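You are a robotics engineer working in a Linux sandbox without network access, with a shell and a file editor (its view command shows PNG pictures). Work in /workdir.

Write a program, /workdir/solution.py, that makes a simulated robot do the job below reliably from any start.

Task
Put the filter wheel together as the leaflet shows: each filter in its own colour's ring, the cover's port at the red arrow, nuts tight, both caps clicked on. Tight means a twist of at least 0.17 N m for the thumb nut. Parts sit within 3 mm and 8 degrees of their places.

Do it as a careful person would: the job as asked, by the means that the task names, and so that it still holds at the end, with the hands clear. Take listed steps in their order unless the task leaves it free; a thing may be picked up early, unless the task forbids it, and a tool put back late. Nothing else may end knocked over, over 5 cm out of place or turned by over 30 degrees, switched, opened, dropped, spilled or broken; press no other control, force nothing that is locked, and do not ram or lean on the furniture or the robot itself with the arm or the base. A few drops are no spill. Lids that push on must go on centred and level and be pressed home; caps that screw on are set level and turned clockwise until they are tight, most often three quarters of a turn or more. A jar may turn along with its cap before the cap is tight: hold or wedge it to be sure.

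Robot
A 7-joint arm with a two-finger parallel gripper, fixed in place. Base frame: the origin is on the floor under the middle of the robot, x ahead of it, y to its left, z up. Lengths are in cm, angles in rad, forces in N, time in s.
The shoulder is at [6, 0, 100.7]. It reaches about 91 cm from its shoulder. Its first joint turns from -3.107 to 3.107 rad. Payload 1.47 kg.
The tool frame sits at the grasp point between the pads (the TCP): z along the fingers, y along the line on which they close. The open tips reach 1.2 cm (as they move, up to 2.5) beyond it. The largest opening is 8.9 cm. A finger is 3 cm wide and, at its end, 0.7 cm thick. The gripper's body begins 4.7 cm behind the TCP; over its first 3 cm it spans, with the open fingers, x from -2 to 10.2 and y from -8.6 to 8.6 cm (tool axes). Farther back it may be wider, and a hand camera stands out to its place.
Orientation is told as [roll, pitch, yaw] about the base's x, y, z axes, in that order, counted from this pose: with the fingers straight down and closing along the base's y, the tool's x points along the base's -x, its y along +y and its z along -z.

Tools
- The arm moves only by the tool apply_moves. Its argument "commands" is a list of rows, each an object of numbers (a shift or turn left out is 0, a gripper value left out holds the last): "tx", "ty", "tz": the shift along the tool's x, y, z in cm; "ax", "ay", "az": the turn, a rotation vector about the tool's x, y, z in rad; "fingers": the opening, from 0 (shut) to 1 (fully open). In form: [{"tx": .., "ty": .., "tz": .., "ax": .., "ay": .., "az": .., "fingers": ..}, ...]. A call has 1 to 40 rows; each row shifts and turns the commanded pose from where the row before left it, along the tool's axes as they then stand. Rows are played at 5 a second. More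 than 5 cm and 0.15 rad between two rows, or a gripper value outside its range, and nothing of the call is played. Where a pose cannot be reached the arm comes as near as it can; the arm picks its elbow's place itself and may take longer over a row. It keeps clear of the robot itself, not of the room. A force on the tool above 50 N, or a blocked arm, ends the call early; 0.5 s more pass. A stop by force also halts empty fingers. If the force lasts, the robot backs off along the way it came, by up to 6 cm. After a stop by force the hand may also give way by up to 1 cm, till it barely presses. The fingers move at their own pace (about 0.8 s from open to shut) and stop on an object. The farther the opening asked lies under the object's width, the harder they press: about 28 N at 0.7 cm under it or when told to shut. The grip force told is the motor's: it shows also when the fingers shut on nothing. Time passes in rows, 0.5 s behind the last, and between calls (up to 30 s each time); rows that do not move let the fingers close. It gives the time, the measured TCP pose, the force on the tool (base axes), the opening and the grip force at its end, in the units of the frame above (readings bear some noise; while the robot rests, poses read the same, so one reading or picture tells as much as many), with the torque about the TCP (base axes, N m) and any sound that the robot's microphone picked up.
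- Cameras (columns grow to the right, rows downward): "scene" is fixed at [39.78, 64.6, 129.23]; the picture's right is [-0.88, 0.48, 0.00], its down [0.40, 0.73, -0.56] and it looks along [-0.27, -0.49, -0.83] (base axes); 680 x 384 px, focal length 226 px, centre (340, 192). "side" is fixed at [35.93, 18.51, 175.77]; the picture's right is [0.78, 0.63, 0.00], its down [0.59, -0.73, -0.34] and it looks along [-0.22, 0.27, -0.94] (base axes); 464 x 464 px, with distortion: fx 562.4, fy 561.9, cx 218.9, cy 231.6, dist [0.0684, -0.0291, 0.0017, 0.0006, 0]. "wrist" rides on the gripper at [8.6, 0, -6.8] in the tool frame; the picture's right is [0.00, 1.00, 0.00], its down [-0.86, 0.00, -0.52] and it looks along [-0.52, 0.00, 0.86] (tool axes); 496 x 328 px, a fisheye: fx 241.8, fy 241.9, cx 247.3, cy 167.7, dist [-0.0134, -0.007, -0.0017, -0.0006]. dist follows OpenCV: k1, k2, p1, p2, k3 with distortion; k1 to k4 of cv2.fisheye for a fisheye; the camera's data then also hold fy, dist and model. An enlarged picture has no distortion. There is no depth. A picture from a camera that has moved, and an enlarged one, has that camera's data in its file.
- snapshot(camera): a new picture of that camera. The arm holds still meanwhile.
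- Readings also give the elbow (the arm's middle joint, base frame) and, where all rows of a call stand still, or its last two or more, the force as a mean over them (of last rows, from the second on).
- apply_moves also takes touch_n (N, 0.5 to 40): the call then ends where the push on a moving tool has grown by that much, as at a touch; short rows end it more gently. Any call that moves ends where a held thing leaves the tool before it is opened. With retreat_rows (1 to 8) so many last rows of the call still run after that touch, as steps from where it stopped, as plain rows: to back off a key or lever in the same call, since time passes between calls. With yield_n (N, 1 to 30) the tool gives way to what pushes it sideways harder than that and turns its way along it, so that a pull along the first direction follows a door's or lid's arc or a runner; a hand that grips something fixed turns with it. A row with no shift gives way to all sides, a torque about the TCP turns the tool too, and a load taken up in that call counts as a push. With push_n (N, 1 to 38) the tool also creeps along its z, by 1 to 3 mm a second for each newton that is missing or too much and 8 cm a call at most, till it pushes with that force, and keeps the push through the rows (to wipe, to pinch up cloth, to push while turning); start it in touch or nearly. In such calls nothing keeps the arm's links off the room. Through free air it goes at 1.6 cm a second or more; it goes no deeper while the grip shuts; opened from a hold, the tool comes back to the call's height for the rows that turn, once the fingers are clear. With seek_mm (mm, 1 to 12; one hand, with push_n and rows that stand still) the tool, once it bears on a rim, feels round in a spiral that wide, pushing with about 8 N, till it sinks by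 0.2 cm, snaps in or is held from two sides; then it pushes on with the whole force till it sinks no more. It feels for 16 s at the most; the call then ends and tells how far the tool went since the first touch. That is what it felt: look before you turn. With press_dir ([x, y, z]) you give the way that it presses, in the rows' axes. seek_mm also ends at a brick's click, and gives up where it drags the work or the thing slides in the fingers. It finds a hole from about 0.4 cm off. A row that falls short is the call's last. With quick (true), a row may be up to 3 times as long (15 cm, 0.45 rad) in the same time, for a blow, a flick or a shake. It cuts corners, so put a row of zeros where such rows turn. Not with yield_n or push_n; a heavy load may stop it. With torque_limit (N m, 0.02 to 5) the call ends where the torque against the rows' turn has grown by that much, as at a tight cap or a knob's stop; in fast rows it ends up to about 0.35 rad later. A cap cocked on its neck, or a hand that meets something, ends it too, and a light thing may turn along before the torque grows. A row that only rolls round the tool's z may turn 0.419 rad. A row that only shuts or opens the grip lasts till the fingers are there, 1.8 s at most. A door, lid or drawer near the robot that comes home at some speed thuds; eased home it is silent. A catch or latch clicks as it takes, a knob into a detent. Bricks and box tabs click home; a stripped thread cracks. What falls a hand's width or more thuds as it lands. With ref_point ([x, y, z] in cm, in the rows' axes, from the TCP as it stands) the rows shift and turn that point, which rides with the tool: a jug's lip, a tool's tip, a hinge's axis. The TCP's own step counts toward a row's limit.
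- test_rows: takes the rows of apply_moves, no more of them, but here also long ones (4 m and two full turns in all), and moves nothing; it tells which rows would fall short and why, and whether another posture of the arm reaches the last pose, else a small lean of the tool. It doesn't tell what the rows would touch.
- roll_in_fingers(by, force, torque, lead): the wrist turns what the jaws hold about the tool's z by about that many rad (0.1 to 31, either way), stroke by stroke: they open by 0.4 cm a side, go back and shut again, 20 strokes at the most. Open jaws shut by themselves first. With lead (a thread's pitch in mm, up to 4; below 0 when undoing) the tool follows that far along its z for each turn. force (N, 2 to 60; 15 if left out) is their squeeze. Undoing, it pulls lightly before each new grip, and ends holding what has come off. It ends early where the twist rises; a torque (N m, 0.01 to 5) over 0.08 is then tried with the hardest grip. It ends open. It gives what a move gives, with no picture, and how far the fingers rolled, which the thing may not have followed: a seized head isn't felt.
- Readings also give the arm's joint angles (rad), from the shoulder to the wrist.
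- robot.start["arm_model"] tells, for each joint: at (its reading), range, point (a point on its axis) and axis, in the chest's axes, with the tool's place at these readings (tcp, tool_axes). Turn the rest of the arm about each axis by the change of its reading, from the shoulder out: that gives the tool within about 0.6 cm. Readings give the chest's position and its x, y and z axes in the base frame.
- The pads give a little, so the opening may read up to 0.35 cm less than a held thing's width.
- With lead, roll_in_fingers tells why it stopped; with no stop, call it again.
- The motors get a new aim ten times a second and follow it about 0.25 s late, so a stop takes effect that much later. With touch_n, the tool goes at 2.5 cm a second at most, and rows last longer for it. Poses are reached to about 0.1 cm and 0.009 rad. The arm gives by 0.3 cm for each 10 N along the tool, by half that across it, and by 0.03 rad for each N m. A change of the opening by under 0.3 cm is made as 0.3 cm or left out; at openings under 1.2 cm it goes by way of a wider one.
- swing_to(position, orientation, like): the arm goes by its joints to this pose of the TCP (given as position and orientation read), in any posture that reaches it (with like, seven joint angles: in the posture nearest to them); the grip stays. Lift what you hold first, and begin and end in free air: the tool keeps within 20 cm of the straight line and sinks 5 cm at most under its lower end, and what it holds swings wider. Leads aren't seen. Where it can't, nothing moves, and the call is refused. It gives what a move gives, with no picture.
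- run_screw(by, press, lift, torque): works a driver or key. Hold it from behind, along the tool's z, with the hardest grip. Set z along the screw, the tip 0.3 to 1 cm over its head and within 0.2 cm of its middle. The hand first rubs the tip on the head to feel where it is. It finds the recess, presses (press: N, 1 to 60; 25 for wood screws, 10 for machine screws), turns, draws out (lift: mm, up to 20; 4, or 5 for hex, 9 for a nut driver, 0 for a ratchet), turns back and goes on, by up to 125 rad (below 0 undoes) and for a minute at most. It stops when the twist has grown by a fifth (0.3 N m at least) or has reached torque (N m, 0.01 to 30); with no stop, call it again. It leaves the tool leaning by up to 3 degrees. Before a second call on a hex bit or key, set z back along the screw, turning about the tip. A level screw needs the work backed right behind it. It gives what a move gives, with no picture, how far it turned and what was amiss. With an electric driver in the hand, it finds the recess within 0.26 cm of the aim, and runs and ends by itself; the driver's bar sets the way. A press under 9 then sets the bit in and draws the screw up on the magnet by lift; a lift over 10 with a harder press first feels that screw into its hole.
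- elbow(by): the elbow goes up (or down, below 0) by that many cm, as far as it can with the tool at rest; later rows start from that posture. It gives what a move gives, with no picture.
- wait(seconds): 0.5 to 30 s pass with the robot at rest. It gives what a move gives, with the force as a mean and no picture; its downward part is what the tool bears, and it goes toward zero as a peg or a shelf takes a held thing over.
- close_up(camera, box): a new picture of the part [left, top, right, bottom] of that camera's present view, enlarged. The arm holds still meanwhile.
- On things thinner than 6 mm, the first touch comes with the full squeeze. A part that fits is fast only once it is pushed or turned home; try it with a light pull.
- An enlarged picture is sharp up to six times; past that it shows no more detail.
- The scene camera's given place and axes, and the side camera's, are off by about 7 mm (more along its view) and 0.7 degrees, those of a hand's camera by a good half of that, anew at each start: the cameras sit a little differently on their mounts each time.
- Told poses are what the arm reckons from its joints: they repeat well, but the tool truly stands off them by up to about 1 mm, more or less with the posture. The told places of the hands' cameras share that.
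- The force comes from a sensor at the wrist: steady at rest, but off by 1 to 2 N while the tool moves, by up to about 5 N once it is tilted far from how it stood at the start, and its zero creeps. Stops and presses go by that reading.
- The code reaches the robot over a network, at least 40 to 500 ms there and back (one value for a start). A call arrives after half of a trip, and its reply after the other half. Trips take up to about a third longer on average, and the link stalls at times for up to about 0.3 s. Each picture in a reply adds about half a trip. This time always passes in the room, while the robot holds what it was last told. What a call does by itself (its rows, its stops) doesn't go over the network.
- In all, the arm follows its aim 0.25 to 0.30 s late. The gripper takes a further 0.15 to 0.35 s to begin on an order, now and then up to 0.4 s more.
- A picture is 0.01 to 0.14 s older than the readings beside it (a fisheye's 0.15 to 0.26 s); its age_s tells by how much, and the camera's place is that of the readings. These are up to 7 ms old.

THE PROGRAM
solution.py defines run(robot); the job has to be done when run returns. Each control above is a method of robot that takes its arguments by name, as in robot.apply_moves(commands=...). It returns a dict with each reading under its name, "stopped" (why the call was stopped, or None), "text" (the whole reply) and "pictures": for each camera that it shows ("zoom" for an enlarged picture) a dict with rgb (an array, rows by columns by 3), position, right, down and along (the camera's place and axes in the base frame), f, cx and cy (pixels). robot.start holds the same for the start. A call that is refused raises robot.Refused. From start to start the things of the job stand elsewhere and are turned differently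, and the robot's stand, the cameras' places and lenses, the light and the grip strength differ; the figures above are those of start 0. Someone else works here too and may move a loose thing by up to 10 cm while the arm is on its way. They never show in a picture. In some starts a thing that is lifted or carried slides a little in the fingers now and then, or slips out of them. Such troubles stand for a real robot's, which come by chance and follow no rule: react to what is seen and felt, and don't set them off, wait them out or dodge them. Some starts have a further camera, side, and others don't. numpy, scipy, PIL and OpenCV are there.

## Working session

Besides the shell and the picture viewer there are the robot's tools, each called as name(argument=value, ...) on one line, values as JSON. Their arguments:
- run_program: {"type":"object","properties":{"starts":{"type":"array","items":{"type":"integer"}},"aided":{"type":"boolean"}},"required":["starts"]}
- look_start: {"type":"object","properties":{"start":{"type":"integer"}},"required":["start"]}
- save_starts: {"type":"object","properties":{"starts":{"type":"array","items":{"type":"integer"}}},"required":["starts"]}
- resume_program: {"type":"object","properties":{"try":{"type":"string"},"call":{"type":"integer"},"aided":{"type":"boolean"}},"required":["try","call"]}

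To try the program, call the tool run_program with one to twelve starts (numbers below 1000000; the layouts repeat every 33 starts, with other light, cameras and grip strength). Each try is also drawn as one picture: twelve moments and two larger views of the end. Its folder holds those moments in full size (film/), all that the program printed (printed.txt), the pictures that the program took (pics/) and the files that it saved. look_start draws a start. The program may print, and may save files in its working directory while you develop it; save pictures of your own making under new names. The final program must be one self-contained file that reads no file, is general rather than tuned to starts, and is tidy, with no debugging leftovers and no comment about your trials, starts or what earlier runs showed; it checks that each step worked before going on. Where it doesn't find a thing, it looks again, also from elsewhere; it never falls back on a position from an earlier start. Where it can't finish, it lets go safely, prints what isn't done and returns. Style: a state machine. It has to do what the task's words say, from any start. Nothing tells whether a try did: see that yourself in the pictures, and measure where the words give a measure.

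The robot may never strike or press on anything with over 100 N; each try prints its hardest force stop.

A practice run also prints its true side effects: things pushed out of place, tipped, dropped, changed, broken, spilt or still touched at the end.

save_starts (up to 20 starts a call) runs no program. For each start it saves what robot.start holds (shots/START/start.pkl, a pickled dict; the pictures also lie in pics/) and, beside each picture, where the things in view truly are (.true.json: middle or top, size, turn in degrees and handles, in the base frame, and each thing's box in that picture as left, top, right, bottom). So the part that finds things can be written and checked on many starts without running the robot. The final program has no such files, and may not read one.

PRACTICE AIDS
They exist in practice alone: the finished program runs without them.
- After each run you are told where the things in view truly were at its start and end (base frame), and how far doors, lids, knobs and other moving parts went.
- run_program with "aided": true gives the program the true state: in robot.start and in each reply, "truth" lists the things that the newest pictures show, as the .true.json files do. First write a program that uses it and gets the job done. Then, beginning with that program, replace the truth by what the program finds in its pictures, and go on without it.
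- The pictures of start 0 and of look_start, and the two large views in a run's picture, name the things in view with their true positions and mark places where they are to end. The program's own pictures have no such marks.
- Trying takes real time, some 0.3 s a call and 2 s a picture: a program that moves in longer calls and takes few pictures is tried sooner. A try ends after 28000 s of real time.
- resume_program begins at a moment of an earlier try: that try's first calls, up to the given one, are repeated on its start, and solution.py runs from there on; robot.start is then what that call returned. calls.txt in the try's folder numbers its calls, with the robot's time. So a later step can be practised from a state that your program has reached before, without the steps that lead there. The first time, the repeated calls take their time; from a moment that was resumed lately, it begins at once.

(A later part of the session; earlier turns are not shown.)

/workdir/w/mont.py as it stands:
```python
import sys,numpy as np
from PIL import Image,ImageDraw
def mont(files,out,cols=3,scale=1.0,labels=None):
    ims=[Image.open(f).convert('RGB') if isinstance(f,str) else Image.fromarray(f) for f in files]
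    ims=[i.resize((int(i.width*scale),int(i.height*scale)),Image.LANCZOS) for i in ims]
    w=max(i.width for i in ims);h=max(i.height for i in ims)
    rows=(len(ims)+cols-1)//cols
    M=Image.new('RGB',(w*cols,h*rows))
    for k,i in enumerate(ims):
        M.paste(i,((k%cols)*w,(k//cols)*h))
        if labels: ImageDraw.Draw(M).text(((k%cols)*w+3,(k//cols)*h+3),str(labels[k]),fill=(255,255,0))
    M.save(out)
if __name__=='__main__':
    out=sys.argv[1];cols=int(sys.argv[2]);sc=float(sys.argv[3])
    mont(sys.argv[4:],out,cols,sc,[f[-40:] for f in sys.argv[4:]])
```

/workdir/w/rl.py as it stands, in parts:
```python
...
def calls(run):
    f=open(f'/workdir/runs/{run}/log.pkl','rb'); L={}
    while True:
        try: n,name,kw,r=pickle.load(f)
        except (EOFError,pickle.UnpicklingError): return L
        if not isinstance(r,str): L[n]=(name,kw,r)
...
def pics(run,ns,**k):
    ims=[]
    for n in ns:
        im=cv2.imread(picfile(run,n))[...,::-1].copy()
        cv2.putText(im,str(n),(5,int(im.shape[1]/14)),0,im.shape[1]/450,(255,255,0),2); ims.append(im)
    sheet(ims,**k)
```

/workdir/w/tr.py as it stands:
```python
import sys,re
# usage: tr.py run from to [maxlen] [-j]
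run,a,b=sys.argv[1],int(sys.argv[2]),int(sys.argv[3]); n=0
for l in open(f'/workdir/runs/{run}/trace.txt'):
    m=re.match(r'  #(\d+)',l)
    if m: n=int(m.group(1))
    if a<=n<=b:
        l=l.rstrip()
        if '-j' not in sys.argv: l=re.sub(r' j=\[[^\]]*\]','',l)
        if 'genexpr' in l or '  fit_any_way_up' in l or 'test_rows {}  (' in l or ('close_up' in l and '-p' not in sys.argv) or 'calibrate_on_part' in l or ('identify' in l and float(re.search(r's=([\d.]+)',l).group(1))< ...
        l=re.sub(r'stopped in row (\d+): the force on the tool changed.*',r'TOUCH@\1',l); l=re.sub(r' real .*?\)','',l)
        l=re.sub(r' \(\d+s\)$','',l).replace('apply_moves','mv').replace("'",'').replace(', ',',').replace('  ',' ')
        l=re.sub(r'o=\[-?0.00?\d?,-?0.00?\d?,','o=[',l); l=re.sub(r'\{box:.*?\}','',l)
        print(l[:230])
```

run_program(starts=[2,8,31,34,36,40,42,46,47,54,59,62], aided=true)

```text
start 2: the program ran to its end; ended at 1172 s after 364 calls; force stops 0; side effects: none; picture: runs/021_start2/film.png
truly, at the start (base frame, cm): filter wheel base middle [16.5, 49.8, 78.6], turned -89.0 degrees; filter disc middle [-2.4, 33.5, 75.0], turned 58.0 degrees; camera filter middle [32.9, 49.2, 74.7], turned -39.0 degrees; camera filter middle [17.6, 34.9, 74.7], turned 132.0 degrees; camera filter middle [55.7, 36.8, 74.7], turned 178.0 degrees; camera filter middle [54.2, 53.6, 74.7], turned 152.0 degrees; camera filter middle [31.6, 29.5, 74.7], turned -123.0 degrees; camera filter middle [37.2, 38.9, 74.7], turned -74.0 degrees; wheel cover middle [-5.4, 61.6, 77.1], turned 1.0 degrees; shaft cap middle [29.5, 39.5, 74.6], turned -9.0 degrees; thumb nut middle [43.5, 58.3, 74.7], turned 28.0 degrees; thumb nut middle [41.4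, 51.9, 74.7], turned -130.0 degrees; dust cap middle [34.9, 57.2, 74.6], turned 98.0 degrees; leaflet middle [29.6, 75.1, 87.3], turned 4.0 degrees
truly, at the end (base frame, cm): filter wheel base middle [16.5, 49.8, 78.6], turned -89.0 degrees; filter disc middle [16.5, 49.9, 79.4], turned -89.0 degrees; camera filter middle [11.9, 49.8, 79.3], turned -38.0 degrees; camera filter middle [14.3, 46.0, 79.3], turned 153.0 degrees; camera filter middle [18.7, 46.0, 79.3], turned 177.0 degrees; camera filter middle [20.9, 49.9, 79.3], turned 151.0 degrees; camera filter middle [18.7, 53.7, 79.3], turned -124.0 degrees; camera filter middle [14.2, 53.8, 79.3], turned -73.0 degrees; wheel cover middle [16.5, 49.8, 81.1], turned -89.0 degrees; shaft cap middle [16.5, 49.8, 81.0], turned -8.0 degrees; thumb nut middle [16.6, 41.3, 83.1], turned 78.0 degrees; thumb nut middle [16.4, 58.3, 83.1], turned -97.0 degrees; dust cap middle [12.0, 49.7, 83.8], turned 97.0 degrees; leaflet middle [29.6, 75.1, 87.3], turned 4.0 degrees
The filter wheel is put together.

start 8: the program ran to its end; ended at 1166 s after 399 calls; force stops 0; side effects: none; picture: runs/021_start8/film.png
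truly, at the start (base frame, cm): filter wheel base middle [18.0, 53.3, 78.6], turned -2.0 degrees; filter disc middle [-14.3, 44.4, 75.0], turned -158.0 degrees; camera filter middle [45.7, 41.4, 74.7], turned 92.0 degrees; camera filter middle [24.7, 41.0, 74.7], turned -163.0 degrees; camera filter middle [51.2, 44.2, 74.7], turned 98.0 degrees; camera filter middle [41.4, 62.3, 74.7], turned 72.0 degrees; camera filter middle [32.2, 41.8, 74.7], turned -148.0 degrees; camera filter middle [32.9, 50.0, 74.7], turned -145.0 degrees; wheel cover middle [-12.9, 69.2, 77.1], turned -178.0 degrees; shaft cap middle [34.7, 59.1, 74.6], turned 22.0 degrees; thumb nut middle [39.9, 55.5, 74.7], turned -128.0 degrees; thumb nut middle [47.9, 61.2, 74.7], turned 13.0 degrees; dust cap middle [36.0, 68.5, 74.6], turned -87.0 degrees
truly, at the end (base frame, cm): filter wheel base middle [18.0, 53.3, 78.6], turned -2.0 degrees; filter disc middle [18.0, 53.3, 79.4], turned -2.0 degrees; camera filter middle [17.8, 48.9, 79.3], turned 90.0 degrees; camera filter middle [21.8, 51.0, 79.3], turned -164.0 degrees; camera filter middle [21.9, 55.5, 79.3], turned 144.0 degrees; camera filter middle [18.2, 57.9, 79.3], turned 71.0 degrees; camera filter middle [14.1, 55.7, 79.3], turned -139.0 degrees; camera filter middle [14.0, 51.2, 79.3], turned -96.0 degrees; wheel cover middle [18.0, 53.4, 81.1], turned -2.0 degrees; shaft cap middle [18.0, 53.3, 81.0], turned 20.0 degrees; thumb nut middle [26.5, 53.0, 83.1], turned -94.0 degrees; thumb nut middle [9.5, 53.6, 83.1], turned 5.0 degrees; dust cap middle [17.9, 48.9, 83.8], turned -89.0 degrees; leaflet middle [27.1, 84.3, 87.3], turned -4.0 degrees
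cover: the part has slipped out of the fingers
The filter wheel is put together.

start 31: the program ran to its end; ended at 1218 s after 409 calls; force stops 0; side effects: none; picture: runs/021_start31/film.png
truly, at the start (base frame, cm): filter wheel base middle [26.0, 36.7, 78.6], turned -178.0 degrees; filter disc middle [4.4, 31.5, 75.0], turned -52.0 degrees; camera filter middle [51.9, 48.6, 74.7], turned -33.0 degrees; camera filter middle [44.8, 32.3, 74.7], turned 30.0 degrees; camera filter middle [62.8, 40.6, 74.7], turned -63.0 degrees; camera filter middle [60.6, 46.0, 74.7], turned 145.0 degrees; camera filter middle [55.1, 40.7, 74.7], turned 24.0 degrees; camera filter middle [36.9, 53.0, 74.7], turned -101.0 degrees; wheel cover middle [-2.7, 51.8, 77.1], turned -174.0 degrees; shaft cap middle [45.9, 39.3, 74.6], turned -117.0 degrees; thumb nut middle [42.8, 61.2, 74.7], turned -8.0 degrees; thumb nut middle [57.9, 62.7, 74.7], turned -107.0 degrees; dust cap middle [43.3, 54.4, 74.6], turned 80.0 degrees
truly, at the end (base frame, cm): filter wheel base middle [26.0, 36.6, 78.6], turned -178.0 degrees; filter disc middle [26.0, 36.7, 79.4], turned -177.0 degrees; camera filter middle [25.8, 41.2, 79.3], turned -30.0 degrees; camera filter middle [22.1, 38.8, 79.3], turned 32.0 degrees; camera filter middle [22.3, 34.3, 79.3], turned -24.0 degrees; camera filter middle [26.2, 32.2, 79.3], turned 146.0 degrees; camera filter middle [30.0, 34.6, 79.3], turned 26.0 degrees; camera filter middle [29.8, 39.1, 79.3], turned -98.0 degrees; wheel cover middle [26.1, 36.7, 81.1], turned -178.0 degrees; shaft cap middle [26.0, 36.6, 81.0], turned -115.0 degrees; thumb nut middle [17.5, 36.4, 83.1], turned 20.0 degrees; thumb nut middle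 [34.5, 36.9, 83.1], turned -81.0 degrees; dust cap middle [25.9, 41.2, 83.8], turned 82.0 degrees; leaflet middle [20.9, 77.1, 87.3], turned 4.0 degrees
filter 6: the part has slipped out of the fingers
The filter wheel is put together.

start 34: the program ran to its end; ended at 925 s after 311 calls; force stops 0; side effects: none; picture: runs/021_start34/film.png
truly, at the start (base frame, cm): filter wheel base middle [18.0, 47.2, 78.6], turned 3.0 degrees; filter disc middle [-3.2, 35.2, 75.0], turned 7.0 degrees; camera filter middle [42.7, 38.4, 74.7], turned 102.0 degrees; camera filter middle [28.4, 34.7, 74.7], turned -61.0 degrees; camera filter middle [51.3, 34.3, 74.7], turned -152.0 degrees; camera filter middle [49.2, 40.2, 74.7], turned -169.0 degrees; camera filter middle [43.7, 27.9, 74.7], turned 88.0 degrees; camera filter middle [35.3, 40.7, 74.7], turned 139.0 degrees; wheel cover middle [-6.0, 59.6, 77.1], turned 7.0 degrees; shaft cap middle [37.5, 58.3, 74.6], turned 159.0 degrees; thumb nut middle [35.7, 46.9, 74.7], turned -15.0 degrees; thumb nut middle [47.3, 50.6, 74.7], turned -34.0 degrees; dust cap middle [21.4, 64.4, 74.6], turned 46.0 degrees; leaflet middle [16.9, 81.2, 87.3], turned -2.0 degrees
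truly, at the end (base frame, cm): filter wheel base middle [18.0, 47.1, 78.6], turned 3.0 degrees; filter disc middle [18.0, 47.2, 79.4], turned 2.0 degrees; camera filter middle [18.1, 42.7, 79.3], turned 106.0 degrees; camera filter middle [21.9, 45.0, 79.3], turned -60.0 degrees; camera filter middle [21.8, 49.5, 79.3], turned -109.0 degrees; camera filter middle [17.8, 51.7, 79.3], turned -167.0 degrees; camera filter middle [14.0, 49.3, 79.3], turned 120.0 degrees; camera filter middle [14.1, 44.8, 79.3], turned 143.0 degrees; wheel cover middle [18.1, 47.2, 81.1], turned 3.0 degrees; shaft cap middle [18.0, 47.1, 81.0], turned 163.0 degrees; thumb nut middle [26.5, 47.6, 83.1], turned 27.0 degrees; thumb nut middle [9.5, 46.7, 83.1], turned 31.0 degrees; dust cap middle [18.3, 42.7, 83.8], turned 50.0 degrees; leaflet middle [16.9, 81.2, 87.3], turned -2.0 degrees
The filter wheel is put together.

start 36: the program ran to its end; ended at 1361 s after 498 calls; force stops 0; side effects: none; picture: runs/021_start36/film.png
truly, at the start (base frame, cm): filter wheel base middle [17.9, 58.7, 78.6], turned 85.0 degrees; filter disc middle [-6.1, 37.8, 75.0], turned -21.0 degrees; camera filter middle [42.2, 50.7, 74.7], turned 22.0 degrees; camera filter middle [26.7, 42.5, 74.7], turned 146.0 degrees; camera filter middle [54.0, 38.5, 74.7], turned -60.0 degrees; camera filter middle [50.7, 54.9, 74.7], turned -147.0 degrees; camera filter middle [24.6, 34.0, 74.7], turned -48.0 degrees; camera filter middle [31.3, 48.1, 74.7], turned -15.0 degrees; wheel cover middle [-3.5, 62.4, 77.1], turned 5.0 degrees; shaft cap middle [29.7, 53.9, 74.6], turned 80.0 degrees; thumb nut middle [42.0, 41.7, 74.7], turned -175.0 degrees; thumb nut middle [37.0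, 43.6, 74.7], turned 100.0 degrees; dust cap middle [38.6, 62.9, 74.6], turned 174.0 degrees
truly, at the end (base frame, cm): filter wheel base middle [17.9, 58.7, 78.6], turned 85.0 degrees; filter disc middle [17.9, 58.7, 79.4], turned 86.0 degrees; camera filter middle [22.3, 58.4, 79.3], turned 18.0 degrees; camera filter middle [20.4, 62.5, 79.3], turned 141.0 degrees; camera filter middle [15.9, 62.8, 79.3], turned -63.0 degrees; camera filter middle [13.4, 59.0, 79.3], turned -140.0 degrees; camera filter middle [15.4, 55.0, 79.3], turned -42.0 degrees; camera filter middle [19.8, 54.7, 79.3], turned -18.0 degrees; wheel cover middle [17.9, 58.7, 81.1], turned 84.0 degrees; shaft cap middle [17.9, 58.7, 81.0], turned 85.0 degrees; thumb nut middle [17.1, 50.2, 83.1], turned -134.0 degrees; thumb nut middle [18.7, 67.1, 83.1], turned 123.0 degrees; dust cap middle [22.3, 58.3, 83.8], turned 170.0 degrees; leaflet middle [25.4, 83.7, 87.3], turned -5.0 degrees
looking round: the disc is not where it was
looking round: the disc is not where it was
looking round: the disc is not where it was
looking round: the disc is not where it was
looking round: the disc is not where it was
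looking round: the disc is not where it was
looking round: the disc is not where it was
disc onto the shaft: the part has slipped out of the fingers
disc onto the shaft: the disc's brass ring does not show
disc onto the shaft: the part is not where it was
disc onto the shaft: the disc's brass ring does not show
The filter wheel is put together.

start 40: the program ran to its end; ended at 2974 s after 743 calls; force stops 0; side effects: none; picture: runs/021_start40/film.png
truly, at the start (base frame, cm): filter wheel base middle [14.8, 54.3, 78.6], turned 90.0 degrees; filter disc middle [-17.6, 47.5, 75.0], turned -91.0 degrees; camera filter middle [35.5, 51.0, 74.7], turned -42.0 degrees; camera filter middle [23.9, 38.1, 74.7], turned 96.0 degrees; camera filter middle [45.3, 41.4, 74.7], turned 172.0 degrees; camera filter middle [52.6, 41.3, 74.7], turned -50.0 degrees; camera filter middle [37.1, 44.7, 74.7], turned -48.0 degrees; camera filter middle [28.3, 52.6, 74.7], turned 58.0 degrees; wheel cover middle [-8.5, 71.5, 77.1], turned 3.0 degrees; shaft cap middle [31.4, 61.9, 74.6], turned -4.0 degrees; thumb nut middle [30.3, 67.0, 74.7], turned 82.0 degrees; thumb nut middle [45.3, 57.3, 74.7], turned 1.0 degrees; dust cap middle [44.2, 51.8, 74.6], turned 77.0 degrees
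truly, at the end (base frame, cm): filter wheel base middle [12.7, 55.7, 78.6], turned 102.0 degrees; filter disc middle [12.7, 55.7, 79.4], turned 103.0 degrees; camera filter middle [17.1, 56.8, 79.3], turned -27.0 degrees; camera filter middle [14.1, 60.0, 79.3], turned 108.0 degrees; camera filter middle [9.6, 58.9, 79.3], turned -177.0 degrees; camera filter middle [8.3, 54.7, 79.3], turned -37.0 degrees; camera filter middle [11.3, 51.5, 79.3], turned -32.0 degrees; camera filter middle [15.8, 52.4, 79.3], turned 70.0 degrees; wheel cover middle [12.8, 55.7, 81.1], turned 103.0 degrees; shaft cap middle [12.7, 55.7, 81.0], turned 9.0 degrees; thumb nut middle [10.9, 64.0, 83.7], turned 123.0 degrees; thumb nut middle [45.3, 57.3, 74.7], turned 1.0 degrees; dust cap middle [44.2, 51.8, 74.6], turned 77.0 degrees
thumb nut 1: the arm did not get there: stopped in row 30: the force on the tool changed by as much as was asked; the commanded pose now lies on the row's line, as far along as the tool got
thumb nut 1: the part has slipped out of the fingers
thumb nut 1: the part is not to be found
thumb nut 1: the part is not to be found
thumb nut 1: the part is not to be found
thumb nut 1: no way to reach both the part and its seat
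thumb nut 1: no way to reach both the part and its seat
thumb nut 1: no way to reach both the part and its seat
thumb nut 1: no way to reach both the part and its seat
thumb nut 1: no way to reach both the part and its seat
thumb nut 1: no way to reach both the part and its seat
Not done: thumb nut 1, thumb nut 2, dust cap

start 42: the program ran to its end; ended at 449 s after 193 calls; force stops 0; side effects: none; picture: runs/021_start42/film.png
truly, at the start (base frame, cm): filter wheel base middle [8.1, 58.1, 78.6], turned -84.0 degrees; filter disc middle [-15.2, 38.6, 75.0], turned -58.0 degrees; camera filter middle [19.7, 35.5, 74.7], turned -4.0 degrees; camera filter middle [21.8, 40.8, 74.7], turned 46.0 degrees; camera filter middle [42.9, 34.5, 74.7], turned 97.0 degrees; camera filter middle [38.1, 39.2, 74.7], turned 6.0 degrees; camera filter middle [30.2, 38.8, 74.7], turned 72.0 degrees; camera filter middle [21.1, 46.3, 74.7], turned 171.0 degrees; wheel cover middle [-17.9, 57.6, 77.1], turned 2.0 degrees; shaft cap middle [28.7, 52.2, 74.6], turned 4.0 degrees; thumb nut middle [15.6, 41.3, 74.7], turned 56.0 degrees; thumb nut middle [31.0, 57.4, 74.7], turned 120.0 degrees; dust cap middle [22.4, 61.4, 74.6], turned 74.0 degrees
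truly, at the end (base frame, cm): filter wheel base middle [8.1, 58.1, 78.6], turned -84.0 degrees; filter disc middle [-15.2, 38.6, 75.0], turned -58.0 degrees; camera filter middle [19.7, 35.5, 74.7], turned -4.0 degrees; camera filter middle [21.8, 40.8, 74.7], turned 46.0 degrees; camera filter middle [42.9, 34.5, 74.7], turned 97.0 degrees; camera filter middle [38.1, 39.2, 74.7], turned 6.0 degrees; camera filter middle [30.2, 38.8, 74.7], turned 72.0 degrees; camera filter middle [21.1, 46.3, 74.7], turned 171.0 degrees; wheel cover middle [-17.9, 57.6, 77.1], turned 2.0 degrees; shaft cap middle [28.7, 52.2, 74.6], turned 4.0 degrees; thumb nut middle [15.6, 41.3, 74.7], turned 56.0 degrees; thumb nut middle [31.0, 57.4, 74.7], turned 120.0 degrees; dust cap middle [22.4, 61.4, 74.6], turned 74.0 degrees
looking round: the disc is not where it was
looking round: the disc is not where it was
looking round: the disc is not where it was
looking round: the disc is not where it was
looking round: the disc is not where it was
looking round: the disc is not where it was
looking round: the disc is not where it was
looking round: the disc is not where it was
looking round: the disc is not where it was
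looking round: the disc is not where it was
looking round: the disc is not where it was
looking round: the disc is not where it was
Not done: all of it

start 46: the program ran to its end; ended at 1236 s after 368 calls; force stops 0; side effects: none; picture: runs/021_start46/film.png
truly, at the start (base frame, cm): filter wheel base middle [37.1, 53.2, 78.6], turned -43.0 degrees; filter disc middle [13.5, 52.3, 75.0], turned 41.0 degrees; camera filter middle [52.4, 35.2, 74.7], turned -66.0 degrees; camera filter middle [29.1, 32.1, 74.7], turned 103.0 degrees; camera filter middle [46.3, 18.2, 74.7], turned -132.0 degrees; camera filter middle [56.6, 26.5, 74.7], turned 76.0 degrees; camera filter middle [39.1, 22.6, 74.7], turned 40.0 degrees; camera filter middle [31.2, 40.6, 74.7], turned -26.0 degrees; wheel cover middle [24.5, 75.4, 77.1], turned -20.0 degrees; shaft cap middle [46.2, 38.7, 74.6], turned 65.0 degrees; thumb nut middle [61.7, 36.6, 74.7], turned -154.0 degrees; thumb nut middle [68.2, 33.7, 74.7], turned 101.0 degrees; dust cap middle [59.3, 43.3, 74.6], turned 6.0 degrees
truly, at the end (base frame, cm): filter wheel base middle [37.1, 53.2, 78.6], turned -42.0 degrees; filter disc middle [37.1, 53.2, 79.4], turned -42.0 degrees; camera filter middle [34.0, 49.9, 79.3], turned -69.0 degrees; camera filter middle [38.4, 48.9, 79.3], turned 101.0 degrees; camera filter middle [41.4, 52.3, 79.3], turned -133.0 degrees; camera filter middle [35.7, 57.5, 79.3], turned 38.0 degrees; camera filter middle [32.6, 54.2, 79.3], turned -28.0 degrees; wheel cover middle [37.1, 53.3, 81.1], turned -43.0 degrees; shaft cap middle [37.1, 53.2, 81.0], turned 63.0 degrees; thumb nut middle [43.4, 47.5, 83.1], turned -121.0 degrees; thumb nut middle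 [30.8, 58.9, 83.1], turned 156.0 degrees; dust cap middle [34.1, 50.0, 83.8], turned 4.0 degrees; leaflet middle [64.6, 69.9, 87.3], turned -44.0 degrees
filter 6: the part has slipped out of the fingers
The filter wheel is put together.

start 47: the program ran to its end; ended at 1214 s after 402 calls; force stops 0; side effects: none; picture: runs/021_start47/film.png
truly, at the start (base frame, cm): filter wheel base middle [23.3, 46.1, 78.6], turned 1.0 degrees; filter disc middle [1.6, 37.4, 75.0], turned -104.0 degrees; camera filter middle [49.1, 45.0, 74.7], turned -46.0 degrees; camera filter middle [30.0, 34.1, 74.7], turned -17.0 degrees; camera filter middle [62.5, 33.7, 74.7], turned -73.0 degrees; camera filter middle [57.2, 30.9, 74.7], turned 167.0 degrees; camera filter middle [38.6, 31.3, 74.7], turned 112.0 degrees; camera filter middle [40.3, 46.3, 74.7], turned -5.0 degrees; wheel cover middle [-1.1, 57.0, 77.1], turned 176.0 degrees; shaft cap middle [39.1, 58.9, 74.6], turned 60.0 degrees; thumb nut middle [44.6, 51.1, 74.7], turned -64.0 degrees; thumb nut middle [60.2, 47.1, 74.7], turned 116.0 degrees; dust cap middle [44.5, 67.6, 74.6], turned -137.0 degrees
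truly, at the end (base frame, cm): filter wheel base middle [23.2, 46.0, 78.6], turned 2.0 degrees; filter disc middle [23.2, 46.0, 79.4], turned -1.0 degrees; camera filter middle [23.2, 41.6, 79.3], turned -46.0 degrees; camera filter middle [27.1, 43.8, 79.3], turned -18.0 degrees; camera filter middle [27.1, 48.2, 79.3], turned -73.0 degrees; camera filter middle [23.2, 50.6, 79.3], turned 166.0 degrees; camera filter middle [19.3, 48.4, 79.3], turned 132.0 degrees; camera filter middle [19.3, 43.9, 79.3], turned 16.0 degrees; wheel cover middle [23.3, 46.1, 81.1], turned 2.0 degrees; shaft cap middle [23.2, 46.0, 81.0], turned 61.0 degrees; thumb nut middle [31.7, 46.2, 83.1], turned 42.0 degrees; thumb nut middle [14.7, 45.8, 83.1], turned 128.0 degrees; dust cap middle [23.4, 41.6, 83.8], turned -135.0 degrees; leaflet middle [17.6, 80.1, 87.3], turned 5.0 degrees
filter 5: the part is not where it was
thumb nut 1: the seat is not where it was
The filter wheel is put together.

start 54: the program ran to its end; ended at 1124 s after 381 calls; force stops 0; side effects: none; picture: runs/021_start54/film.png
truly, at the start (base frame, cm): filter wheel base middle [14.6, 48.8, 78.6], turned -126.0 degrees; filter disc middle [-13.1, 32.3, 75.0], turned -141.0 degrees; camera filter middle [37.7, 46.8, 74.7], turned -21.0 degrees; camera filter middle [21.3, 29.8, 74.7], turned 72.0 degrees; camera filter middle [46.6, 33.7, 74.7], turned 27.0 degrees; camera filter middle [53.8, 49.2, 74.7], turned -57.0 degrees; camera filter middle [41.6, 28.4, 74.7], turned 116.0 degrees; camera filter middle [32.7, 44.4, 74.7], turned 3.0 degrees; wheel cover middle [-11.4, 50.7, 77.1], turned -1.0 degrees; shaft cap middle [32.0, 50.0, 74.6], turned 2.0 degrees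; thumb nut middle [31.7, 55.3, 74.7], turned -18.0 degrees; thumb nut middle [47.3, 51.7, 74.7], turned -47.0 degrees; dust cap middle [31.5, 67.4, 74.6], turned -175.0 degrees; leaflet middle [0.9, 75.0, 87.3], turned 4.0 degrees
truly, at the end (base frame, cm): filter wheel base middle [14.6, 48.8, 78.6], turned -126.0 degrees; filter disc middle [14.6, 48.8, 79.4], turned -126.0 degrees; camera filter middle [11.0, 51.5, 79.3], turned -18.0 degrees; camera filter middle [10.5, 47.1, 79.3], turned 77.0 degrees; camera filter middle [14.1, 44.3, 79.3], turned 31.0 degrees; camera filter middle [18.1, 46.2, 79.3], turned -55.0 degrees; camera filter middle [18.7, 50.6, 79.3], turned 121.0 degrees; camera filter middle [15.1, 53.3, 79.3], turned 7.0 degrees; wheel cover middle [14.6, 48.8, 81.1], turned -126.0 degrees; shaft cap middle [14.6, 48.8, 81.0], turned 6.0 degrees; thumb nut middle [19.6, 55.7, 83.1], turned 100.0 degrees; thumb nut middle [9.6, 41.9, 83.1], turned 12.0 degrees; dust cap middle [10.9, 51.4, 83.8], turned -172.0 degrees; leaflet middle [0.9, 75.0, 87.3], turned 4.0 degrees
thumb nut 2: the seat is not where it was
dust cap: the part has slipped out of the fingers
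The filter wheel is put together.

start 59: the program ran to its end; ended at 1147 s after 338 calls; force stops 0; side effects: none; picture: runs/021_start59/film.png
truly, at the start (base frame, cm): filter wheel base middle [49.1, 22.3, 78.6], turned -45.0 degrees; filter disc middle [26.1, 29.1, 75.0], turned -20.0 degrees; camera filter middle [72.1, 6.1, 74.7], turned -175.0 degrees; camera filter middle [39.0, 10.4, 74.7], turned -99.0 degrees; camera filter middle [49.6, -2.4, 74.7], turned -54.0 degrees; camera filter middle [66.8, -5.1, 74.7], turned -73.0 degrees; camera filter middle [65.3, 10.6, 74.7], turned -28.0 degrees; camera filter middle [62.4, 4.6, 74.7], turned -110.0 degrees; wheel cover middle [37.3, 48.3, 77.1], turned -30.0 degrees; shaft cap middle [60.8, 12.5, 74.6], turned -45.0 degrees; thumb nut middle [68.9, 19.5, 74.7], turned -55.0 degrees; thumb nut middle [79.4, 12.7, 74.7], turned -8.0 degrees; dust cap middle [65.9, 28.9, 74.6], turned 111.0 degrees
truly, at the end (base frame, cm): filter wheel base middle [49.1, 22.3, 78.6], turned -45.0 degrees; filter disc middle [49.1, 22.4, 79.4], turned -46.0 degrees; camera filter middle [45.8, 19.3, 79.3], turned -170.0 degrees; camera filter middle [50.1, 18.1, 79.3], turned -93.0 degrees; camera filter middle [53.4, 21.2, 79.3], turned -30.0 degrees; camera filter middle [52.4, 25.5, 79.3], turned -68.0 degrees; camera filter middle [48.0, 26.8, 79.3], turned -13.0 degrees; camera filter middle [44.7, 23.6, 79.3], turned -86.0 degrees; wheel cover middle [49.0, 22.4, 81.1], turned -45.0 degrees; shaft cap middle [49.1, 22.3, 81.0], turned -40.0 degrees; thumb nut middle [55.1, 16.3, 83.1], turned -35.0 degrees; thumb nut middle [43.0, 28.3, 83.1], turned 44.0 degrees; dust cap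 middle [45.8, 19.3, 83.8], turned 116.0 degrees; leaflet middle [71.6, 45.0, 87.3], turned -42.0 degrees
The filter wheel is put together.

start 62: the program ran to its end; ended at 1337 s after 427 calls; force stops 0; side effects: none; picture: runs/021_start62/film.png
truly, at the start (base frame, cm): filter wheel base middle [25.2, 51.2, 78.6], turned 1.0 degrees; filter disc middle [4.9, 38.0, 75.0], turned 91.0 degrees; camera filter middle [47.5, 46.1, 74.7], turned -83.0 degrees; camera filter middle [36.8, 35.7, 74.7], turned 108.0 degrees; camera filter middle [57.5, 37.5, 74.7], turned 70.0 degrees; camera filter middle [55.4, 53.1, 74.7], turned -7.0 degrees; camera filter middle [44.7, 38.4, 74.7], turned -159.0 degrees; camera filter middle [41.9, 46.5, 74.7], turned 0.0 degrees; wheel cover middle [-6.7, 60.1, 77.1], turned -141.0 degrees; shaft cap middle [39.2, 53.6, 74.6], turned -28.0 degrees; thumb nut middle [46.7, 55.2, 74.7], turned -43.0 degrees; thumb nut middle [52.7, 64.3, 74.7], turned -7.0 degrees; dust cap middle [37.9, 65.2, 74.6], turned -135.0 degrees
truly, at the end (base frame, cm): filter wheel base middle [25.1, 51.2, 78.6], turned 1.0 degrees; filter disc middle [25.1, 51.2, 79.4], turned 2.0 degrees; camera filter middle [25.2, 46.7, 79.3], turned -83.0 degrees; camera filter middle [29.1, 49.1, 79.3], turned 110.0 degrees; camera filter middle [29.0, 53.6, 79.3], turned 72.0 degrees; camera filter middle [25.0, 55.8, 79.3], turned -7.0 degrees; camera filter middle [21.1, 53.4, 79.3], turned -111.0 degrees; camera filter middle [21.2, 48.8, 79.3], turned 50.0 degrees; wheel cover middle [25.1, 51.2, 81.1], turned 1.0 degrees; shaft cap middle [25.1, 51.2, 81.0], turned -43.0 degrees; thumb nut middle [33.6, 51.3, 83.1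], turned -15.0 degrees; thumb nut middle [16.6, 51.0, 83.1], turned 50.0 degrees; dust cap middle [25.2, 46.7, 83.8], turned -136.0 degrees; leaflet middle [13.9, 84.5, 87.3], turned 3.0 degrees
shaft cap: the part has slipped out of the fingers
filter 2: the part has slipped out of the fingers
cover: the part has slipped out of the fingers
dust cap: the part has slipped out of the fingers
The filter wheel is put together.
```

```bash
cd /workdir; python3 w/tr.py 021_start42 0 50 -p -j | grep -v identify | cut -c1-200 | tail -45
```

```text
   find_large COVER s=0.88 n=346 p=[-17.99 57.56 74.29] yaw=1.2 tilt=0.000
   find_leaflet LEAFLET s=0.73 n=88 p=[ 6.33 84.64 74.35] yaw=3.2 tilt=0.000
 #14 close_up  
 #15 close_up  
 #16 close_up  
 #17 close_up  
 #19 mv[11] t=43.8 p=[30.27,45.79,107.99] o=[0.002,0.55,-0.402] F=[-0.27,-1.48,0.03] w=4.41/0.1 j=[-0.13 1.07 1.8  1.49 -0.56 1.62 -1.19] 
 #20 snapshot {} 
 #21 close_up  
 #22 close_up  
 #23 close_up  
 #24 close_up  
 #25 close_up  
 #26 close_up  
 #27 close_up  
 #28 close_up  
== READ_DISC @28 []
 #30 mv[18] t=61.7 p=[-15.38,38.58,88.64] o=[-0.443] F=[-0.1,0.05,-0.14] w=4.41/0.1 j=[ 0.59 0.55 1.59 2.24 -0.65 1.02 -0.13] 
 #31 close_up  
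   confirm DISC s=0.91 n=584 p=[-15.3  38.62 74.04] yaw=1.6 tilt=0.000
 #32 mv[17] t=67.4 p=[-15.44,38.72,88.63] o=[-2.143] F=[0.11,-0.35,0.09] w=4.41/0.1 j=[ 0.66 0.12 1.44 2.27 -0.15 0.87 1.2 ] 
 #33 close_up  
 #34 mv[17] t=72.8 p=[-15.36,38.7,88.64] o=[-0.445] F=[0.21,-0.06,-0.12] w=4.41/0.1 j=[ 0.59 0.54 1.59 2.24 -0.64 1.02 -0.14] 
 #35 close_up  
 #36 mv[17] t=78.0 p=[-15.41,38.7,88.63] o=[1.253] F=[0.14,0.1,-0.25] w=4.41/0.1 j=[ 0.64 0.91 1.67 2.19 -0.96 1.27 -1.62] 
 #37 close_up  
   read_disc DISC s=0.26 n=587 p=[-15.49 38.12 75.19] yaw=1.7 tilt=0.000
!! TROUBLE the disc is not where it was
== RECOVER @37 []
 #38 mv[4] t=79.9 p=[-15.41,38.7,88.64] o=[1.253] F=[0.07,0.06,-0.09] w=4.41/0.0 j=[ 0.64 0.91 1.67 2.19 -0.96 1.27 -1.62] 
== SURVEY @38 []
 #39 mv[29] t=86.6 p=[18.3,44.29,106.7] o=[-1.849] F=[0.6,0.6,0.0] w=4.41/0.0 j=[-0.31 0.4  1.85 1.81 -0.38 1.45 0.32] 
 #40 swing_to[0] t=87.7 p=[18.29,44.3,106.71] o=[-1.847] F=[0.1,0.4,-0.2] w=4.41/0.0 j=[-0.3  0.4  1.85 1.81 -0.38 1.45 0.32] 
 #41 mv[4] t=89.2 p=[18.29,44.3,106.71] o=[-1.847] F=[0.14,0.43,-0.07] w=4.41/0.1 j=[-0.3  0.4  1.85 1.81 -0.38 1.45 0.32] 
 #42 close_up  
   calibrate_on_fingers shape s=0.98 n=116 p=[ 18.29 44.3 106.71] yaw=74.3 tilt=3.140
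== READ_DISC @42 []
 #44 mv[15] t=97.3 p=[-15.41,38.67,88.65] o=[-0.449] F=[-0.25,0.02,-0.01] w=4.41/0.1 j=[ 0.58 0.41 1.57 2.25 -0.51 0.95 -0.23] 
 #45 close_up  
   confirm DISC s=0.91 n=584 p=[-15.3  38.62 74.05] yaw=1.6 tilt=0.000
 #46 mv[17] t=102.8 p=[-15.42,38.72,88.65] o=[-2.145] F=[0.25,0.29,0.09] w=4.41/0.1 j=[ 0.67 0.1  1.43 2.27 -0.13 0.86 1.18] 
 #47 close_up  
 #48 mv[17] t=107.8 p=[-15.42,38.7,88.68] o=[-0.447] F=[0.36,0.24,-0.2] w=4.41/0.1 j=[ 0.59 0.51 1.59 2.24 -0.62 1.  -0.15] 
 #49 close_up  
 #50 mv[17] t=113.0 p=[-15.46,38.69,88.66] o=[1.257] F=[0.08,0.04,-0.31] w=4.41/0.1 j=[ 0.64 0.9  1.67 2.2 -0.95 1.26 -1.63] 
```

```bash
cd /workdir; grep -n "^==\|^!!" runs/021_start40/trace.txt | awk -F: '{print $2}' | grep -n "thumb nut 1\|!!" | head -30 | cut -c1-150; python3 w/tr.py 021_start40 0 1000 | grep -n "thumb nut 1" | head -2
```

```text
68:== APPROACH @217 [thumb nut 1] real 986s (calls 691s)
69:== GRASP @220 [thumb nut 1] real 996s (calls 697s)
70:== BRING_NEARER @225 [thumb nut 1] real 1014s (calls 713s) hold=[-1.08  0.    2.82] [ 0.2  -0.14 -1.91]
71:== APPROACH @229 [thumb nut 1] real 1026s (calls 724s)
72:== GRASP @233 [thumb nut 1] real 1043s (calls 733s)
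73:== CARRY @238 [thumb nut 1] real 1059s (calls 748s) hold=[ 0.02 -0.    2.73] [ 0.    0.   -0.35]
74:== ALIGN @239 [thumb nut 1] real 1068s (calls 756s) hold=[ 0.02 -0.    2.73] [ 0.    0.   -0.35]
75:== INSERT @243 [thumb nut 1] real 1079s (calls 767s) hold=[ 0.01 -0.01  2.7 ] [-0.    0.01 -0.35]
76:== START_NUT @244 [thumb nut 1] real 1083s (calls 771s) hold=[ 0.01 -0.01  2.7 ] [-0.    0.01 -0.35]
77:== ALIGN @250 [thumb nut 1] real 1138s (calls 826s) hold=[ 0.01 -0.01  2.7 ] [-0.    0.01 -0.35]
78:!! TROUBLE the arm did not get there
79:== RECOVER @252 [thumb nut 1] real 1170s (calls 856s) hold=[0.04 0.03 2.86] [ 0.    0.   -0.35]
80:!! TROUBLE the part has slipped out of the fingers
81:== RECOVER @254 [thumb nut 1] real 1182s (calls 867s)
82:== APPROACH @256 [thumb nut 1] real 1185s (calls 871s)
83:== SEARCH @256 [thumb nut 1] real 1185s (calls 871s)
84:!! TROUBLE the part is not to be found
85:== RECOVER @388 [thumb nut 1] real 2351s (calls 1497s)
86:== APPROACH @389 [thumb nut 1] real 2352s (calls 1498s)
87:== SEARCH @389 [thumb nut 1] real 2352s (calls 1498s)
88:!! TROUBLE the part is not to be found
89:== RECOVER @524 [thumb nut 1] real 3544s (calls 2108s)
90:== APPROACH @525 [thumb nut 1] real 3546s (calls 2109s)
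91:== SEARCH @525 [thumb nut 1] real 3546s (calls 2109s)
92:!! TROUBLE the part is not to be found
93:== RECOVER @665 [thumb nut 1] real 4678s (calls 2701s)
94:== APPROACH @666 [thumb nut 1] real 4679s (calls 2702s)
95:== SEARCH @666 [thumb nut 1] real 4679s (calls 2702s)
96:== APPROACH @724 [thumb nut 1] real 5023s (calls 2867s)
97:!! TROUBLE no way to reach both the part and its seat
286:== APPROACH @217 [thumb nut 1]
289:== GRASP @220 [thumb nut 1]
```

```bash
cd /workdir; python3 w/tr.py 021_start40 233 275 -p -j | cut -c1-260; cat > /tmp/a.py <<'E'
exec(open('/workdir/w/rl.py').read())
L=calls('021_start40')
for n in range(239,257):
    t=L[n][2].get('truth') if n in L else None
    if t: print(n,[(x['name'],x.get('centre'),x.get('yaw'),x.get('tilt')) for x in t if 'nut' in x['name'] or 'base' in x['name'] or 'cover' in x['name']])
pics('021_start40',[n for n in range(239,262) if n in L and L[n][0]in('close_up','snapshot')][:6],cols=3,w=400)
E
python3 /tmp/a.py
```

```text
 #233 close_up  
   confirm NUT s=0.93 n=123 p=[32.36 60.99 74.02] yaw=-0.3 tilt=0.000
== GRASP @233 [thumb nut 1]
 #234 mv[28] {touch_n: 5.0} t=491.3 p=[32.37,60.94,77.55] o=[-0.351] F=[1.01,-0.99,-0.27] w=3.56/0.0 j=[ 0.59 1.19 1.03 1.22 -1.  1.24 -1.19] 
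 #235 close_up  
   confirm NUT s=0.98 n=124 p=[32.34 60.96 74.09] yaw=-0.3 tilt=0.000
 #236 mv[8] {touch_n: 5.0} t=494.8 p=[32.37,61.01,76.81] o=[-0.351] F=[1.67,-1.37,-0.51] w=3.56/0.0 j=[ 0.59 1.2  1.02 1.22 -1.  1.23 -1.19] 
 #237 mv[2] t=496.8 p=[32.37,61.01,76.82] o=[-0.351] F=[1.7,-1.29,-0.5] w=2.32/25.2 j=[ 0.59 1.2  1.02 1.22 -1.  1.23 -1.19] 
 #238 mv[4] {touch_n: 7.0} t=498.3 p=[32.34,60.99,77.83] o=[-0.351] F=[1.6,-1.2,-0.7] w=2.32/25.2 j=[ 0.59 1.18 1.03 1.22 -0.99 1.25 -1.19] 
== CARRY @238 [thumb nut 1] hold=[ 0.02 -0.  2.73] [ 0.  0.  -0.35]
 #239 mv[19] t=503.5 p=[14.88,62.71,88.6] o=[0.517] F=[1.62,-1.47,-0.59] w=2.32/25.0 j=[ 0.69 1.05 1.26 1.35 -0.99 1.42 -1.75] 
== ALIGN @239 [thumb nut 1] hold=[ 0.02 -0.  2.73] [ 0.  0.  -0.35]
 #240 close_up  
   measure_hold NUT s=0.97 n=96 p=[14.88 62.73 85.9 ] yaw=49.5 tilt=0.008
   measure_seat COVER s=0.70 n=54 p=[14.84 54.38 78.12] yaw=89.8 tilt=0.000
 #241 mv[7] {touch_n: 5.0} t=505.9 p=[14.9,62.74,87.27] o=[0.517] F=[1.32,-0.94,-0.64] w=2.32/25.5 j=[ 0.69 1.06 1.25 1.36 -1.  1.39 -1.74] 
 #242 close_up  
   measure_hold NUT s=0.97 n=96 p=[14.9 62.76 84.57] yaw=49.5 tilt=0.010
   measure_seat COVER s=0.72 n=43 p=[14.88 54.36 78.12] yaw=89.7 tilt=0.000
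 #243 mv[6] {touch_n: 5.0} t=508.0 p=[14.95,62.82,86.41] o=[0.525] F=[1.27,-1.28,-0.96] w=2.32/25.1 j=[ 0.7  1.07 1.23 1.35 -1.01 1.39 -1.75] 
== INSERT @243 [thumb nut 1] hold=[ 0.01 -0.01 2.7 ] [-0.  0.01 -0.35]
 #244 mv[6] {touch_n: 5.0} t=509.9 p=[14.94,62.85,85.79] o=[0.525] F=[1.2,-3.2,3.0] w=2.32/25.0 j=[ 0.71 1.08 1.23 1.36 -1.01 1.38 -1.75] 
== START_NUT @244 [thumb nut 1] hold=[ 0.01 -0.01 2.7 ] [-0.  0.01 -0.35]
 #245 mv[14] t=513.4 p=[14.92,62.74,85.8] o=[-0.869] F=[1.55,-3.42,4.96] w=2.32/25.3 j=[ 0.76 0.98 1.07 1.36 -0.86 1.3 -0.41] 
 #246 mv[14] t=516.9 p=[14.85,62.77,85.77] o=[-2.257] F=[-0.05,-2.19,4.29] w=2.32/24.7 j=[ 0.84 0.87 0.9  1.38 -0.69 1.21 0.91] 
 #247 mv[14] t=520.4 p=[14.82,62.84,85.74] o=[2.637] F=[-0.21,0.66,2.98] w=2.32/25.4 j=[ 0.97 0.76 0.65 1.42 -0.48 1.11 2.2 ] 
 #248 mv[1] t=521.3 p=[14.82,62.84,85.74] o=[2.637] F=[0.0,0.7,2.9] w=2.32/24.3 j=[ 0.97 0.76 0.66 1.42 -0.48 1.11 2.2 ] 
 #249 mv[6] {touch_n: 4} t=523.1 p=[14.82,62.84,85.74] o=[2.637] F=[-0.8,1.6,-1.4] w=2.32/24.8 j=[ 0.97 0.76 0.65 1.42 -0.48 1.11 2.2 ] 
 #250 mv[9] t=525.6 p=[15.11,62.35,87.79] o=[2.635] F=[1.42,-4.17,-13.94] w=2.39/26.7 j=[ 0.96 0.73 0.66 1.41 -0.46 1.16 2.19] 
== ALIGN @250 [thumb nut 1] hold=[ 0.01 -0.01 2.7 ] [-0.  0.01 -0.35]
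 #251 close_up  
   measure_hold NUT s=0.71 n=109 p=[15.12 62.31 84.93] yaw=170.8 tilt=0.005
   measure_hold NUT s=0.78 n=107 p=[15.19 62.26 85.06] yaw=170.8 tilt=0.041
   measure_seat COVER s=0.33 n=30 p=[14.77 54.35 78.14] yaw=89.7 tilt=0.000
 #252 mv[36] {touch_n: 5.0} t=534.1 p=[14.98,62.91,88.38] o=[0.016,-0.012,0.285] F=[2.1,2.4,-8.1] w=2.32/25.8 j=[ 0.7  1.03 1.24 1.35 -0.98 1.39 -1.51] [TOUCH@30
!! TROUBLE the arm did not get there: TOUCH@30
== RECOVER @252 [thumb nut 1] hold=[0.04 0.03 2.86] [ 0.  0.  -0.35]
 #254 mv[11] t=536.5 p=[8.4,62.04,89.78] o=[0.012,-0.014,0.278] F=[1.4,-1.1,-0.3] w=1.15/0.0 j=[ 0.76 0.99 1.27 1.41 -0.96 1.4 -1.39] [stopped in row 5: the held thing left the tool; the commanded pose is now the measured one]
!! TROUBLE the part has slipped out of the fingers
== RECOVER @254 [thumb nut 1]
 #255 mv[2] t=537.8 p=[8.42,62.04,89.77] o=[0.01,-0.016,0.276] F=[1.44,-1.57,-0.49] w=3.56/0.0 j=[ 0.76 0.99 1.27 1.41 -0.96 1.4 -1.39] 
 #256 mv[4] t=539.2 p=[8.42,62.04,89.77] o=[0.01,-0.016,0.276] F=[1.4,-1.59,-0.44] w=3.56/0.1 j=[ 0.76 0.99 1.27 1.41 -0.96 1.4 -1.39] 
== APPROACH @256 [thumb nut 1]
== SEARCH @256 [thumb nut 1]
 #258 mv[16] t=544.3 p=[8.38,62.08,100.1] o=[-1.375] F=[1.29,-1.39,0.01] w=3.56/0.1 j=[ 0.92 0.77 1.06 1.18 -0.66 1.54 0.1 ] 
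 #259 snapshot {} 
 #260 close_up  
   any_way[1] thumb nut from [11.8 62.58 78.78] s=0.44 n=142 mid=[11.24 62.57 78.88] tilt=1.57
 #261 close_up  
   any_way[1] thumb nut from [10.25 62.41 78.78] s=0.58 n=159 mid=[10.59 63.02 78.65] tilt=1.62
 #263 mv[11] t=573.1 p=[10.62,63.06,89.31] o=[-0.417] F=[1.27,-1.23,-0.38] w=3.56/0.1 j=[ 0.81 0.96 1.14 1.33 -0.86 1.38 -0.79] 
 #264 close_up  
 #266 mv[17] t=577.9 p=[10.55,63.03,89.31] o=[-2.217] F=[1.19,-1.41,-0.24] w=3.56/0.1 j=[ 0.91 0.82 0.9  1.35 -0.64 1.27 0.92] 
 #267 close_up  
   any_way[2] thumb nut from [10.59 63.02 78.65] s=0.46 n=289 mid=[10.17 63.08 78.83] tilt=1.57
 #268 close_up  
   any_way[1] thumb nut from [13.35 62.41 78.78] s=0.67 n=87 mid=[13.54 61.87 78.79] tilt=1.59
 #270 mv[17] t=619.7 p=[13.59,61.87,89.33] o=[-0.452] F=[1.19,-1.21,-0.25] w=3.56/0.0 j=[ 0.72 0.94 1.17 1.39 -0.87 1.36 -0.79] 
 #271 close_up  
 #273 mv[17] t=625.1 p=[13.56,61.89,89.33] o=[-2.252] F=[0.96,-0.97,-0.25] w=3.56/0.1 j=[ 0.83 0.79 0.91 1.41 -0.63 1.25 0.9 ] 
 #274 close_up  
   any_way[2] thumb nut from [13.54 61.87 78.79] s=0.36 n=277 mid=[12.32 62.24 82.59] tilt=1.56
 #275 close_up  
   any_way[1] thumb nut from [11.55 61.19 79.23] s=0.59 n=98 mid=[11.76 61.31 79.26] tilt=1.54
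239 [('filter wheel base', [14.8, 54.3, 78.6], 90.0, 0), ('wheel cover', [14.9, 54.3, 81.1], 90.0, 0), ('thumb nut', [14.8, 62.7, 86.5], 132.0, 1), ('thumb nut', [45.3, 57.3, 74.7], 1.0, 0)]
240 [('filter wheel base', [14.8, 54.3, 78.6], 90.0, 0), ('wheel cover', [14.9, 54.3, 81.1], 90.0, 0), ('thumb nut', [14.8, 62.7, 86.5], 132.0, 1), ('thumb nut', [45.3, 57.3, 74.7], 1.0, 0)]
241 [('filter wheel base', [14.8, 54.3, 78.6], 90.0, 0), ('wheel cover', [14.9, 54.3, 81.1], 90.0, 0), ('thumb nut', [14.8, 62.7, 85.2], 132.0, 1), ('thumb nut', [45.3, 57.3, 74.7], 1.0, 0)]
242 [('filter wheel base', [14.8, 54.3, 78.6], 90.0, 0), ('wheel cover', [14.9, 54.3, 81.1], 90.0, 0), ('thumb nut', [14.8, 62.7, 85.2], 132.0, 1), ('thumb nut', [45.3, 57.3, 74.7], 1.0, 0)]
243 [('filter wheel base', [14.8, 54.3, 78.6], 90.0, 0), ('wheel cover', [14.9, 54.3, 81.1], 90.0, 0), ('thumb nut', [14.9, 62.8, 84.3], 133.0, 1), ('thumb nut', [45.3, 57.3, 74.7], 1.0, 0)]
244 [('filter wheel base', [14.9, 54.3, 78.6], 90.0, 0), ('wheel cover', [14.9, 54.3, 81.1], 90.0, 0), ('thumb nut', [14.9, 62.8, 83.7], 133.0, 0), ('thumb nut', [45.3, 57.3, 74.7], 1.0, 0)]
245 [('filter wheel base', [14.9, 54.3, 78.6], 90.0, 0), ('wheel cover', [14.9, 54.3, 81.1], 90.0, 0), ('thumb nut', [14.9, 62.8, 83.7], 53.0, 0), ('thumb nut', [45.3, 57.3, 74.7], 1.0, 0)]
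246 [('filter wheel base', [14.9, 54.3, 78.6], 90.0, 0), ('wheel cover', [14.9, 54.3, 81.1], 90.0, 0), ('thumb nut', [14.9, 62.8, 83.7], -26.0, 0), ('thumb nut', [45.3, 57.3, 74.7], 1.0, 0)]
247 [('filter wheel base', [14.9, 54.3, 78.6], 90.0, 0), ('wheel cover', [14.9, 54.3, 81.1], 90.0, 0), ('thumb nut', [14.9, 62.8, 83.6], -106.0, 0), ('thumb nut', [45.3, 57.3, 74.7], 1.0, 0)]
248 [('filter wheel base', [14.9, 54.3, 78.6], 90.0, 0), ('wheel cover', [14.9, 54.3, 81.1], 90.0, 0), ('thumb nut', [14.9, 62.8, 83.6], -106.0, 0), ('thumb nut', [45.3, 57.3, 74.7], 1.0, 0)]
249 [('filter wheel base', [14.9, 54.3, 78.6], 90.0, 0), ('wheel cover', [14.9, 54.3, 81.1], 90.0, 0), ('thumb nut', [14.9, 62.8, 83.6], -106.0, 0), ('thumb nut', [45.3, 57.3, 74.7], 1.0, 0)]
250 [('filter wheel base', [15.0, 54.4, 79.6], 89.0, 6), ('wheel cover', [15.1, 54.2, 82.1], 89.0, 6), ('thumb nut', [15.2, 62.3, 85.5], -105.0, 6), ('thumb nut', [45.3, 57.3, 74.7], 1.0, 0)]
251 [('filter wheel base', [15.0, 54.4, 79.6], 89.0, 6), ('wheel cover', [15.1, 54.2, 82.1], 89.0, 6), ('thumb nut', [15.2, 62.3, 85.5], -105.0, 6), ('thumb nut', [45.3, 57.3, 74.7], 1.0, 0)]
252 [('filter wheel base', [14.9, 55.1, 79.7], 90.0, 7), ('wheel cover', [14.9, 54.9, 82.2], 90.0, 7), ('thumb nut', [14.9, 63.0, 85.7], 122.0, 7), ('thumb nut', [45.3, 57.3, 74.7], 1.0, 0)]
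253 [('filter wheel base', [14.9, 55.1, 79.7], 90.0, 7), ('wheel cover', [14.9, 54.9, 82.2], 90.0, 7), ('thumb nut', [14.9, 63.0, 85.7], 122.0, 7), ('thumb nut', [45.3, 57.3, 74.7], 1.0, 0)]
254 [('filter wheel base', [12.7, 55.7, 78.6], 102.0, 0), ('wheel cover', [12.8, 55.7, 81.1], 103.0, 0), ('thumb nut', [10.9, 64.0, 83.7], 123.0, 0), ('thumb nut', [45.3, 57.3, 74.7], 1.0, 0)]
255 [('filter wheel base', [12.7, 55.7, 78.6], 102.0, 0), ('wheel cover', [12.8, 55.7, 81.1], 103.0, 0), ('thumb nut', [10.9, 64.0, 83.7], 123.0, 0), ('thumb nut', [45.3, 57.3, 74.7], 1.0, 0)]
256 [('filter wheel base', [12.7, 55.7, 78.6], 102.0, 0), ('wheel cover', [12.8, 55.7, 81.1], 103.0, 0), ('thumb nut', [10.9, 64.0, 83.7], 123.0, 0), ('thumb nut', [45.3, 57.3, 74.7], 1.0, 0)]
```

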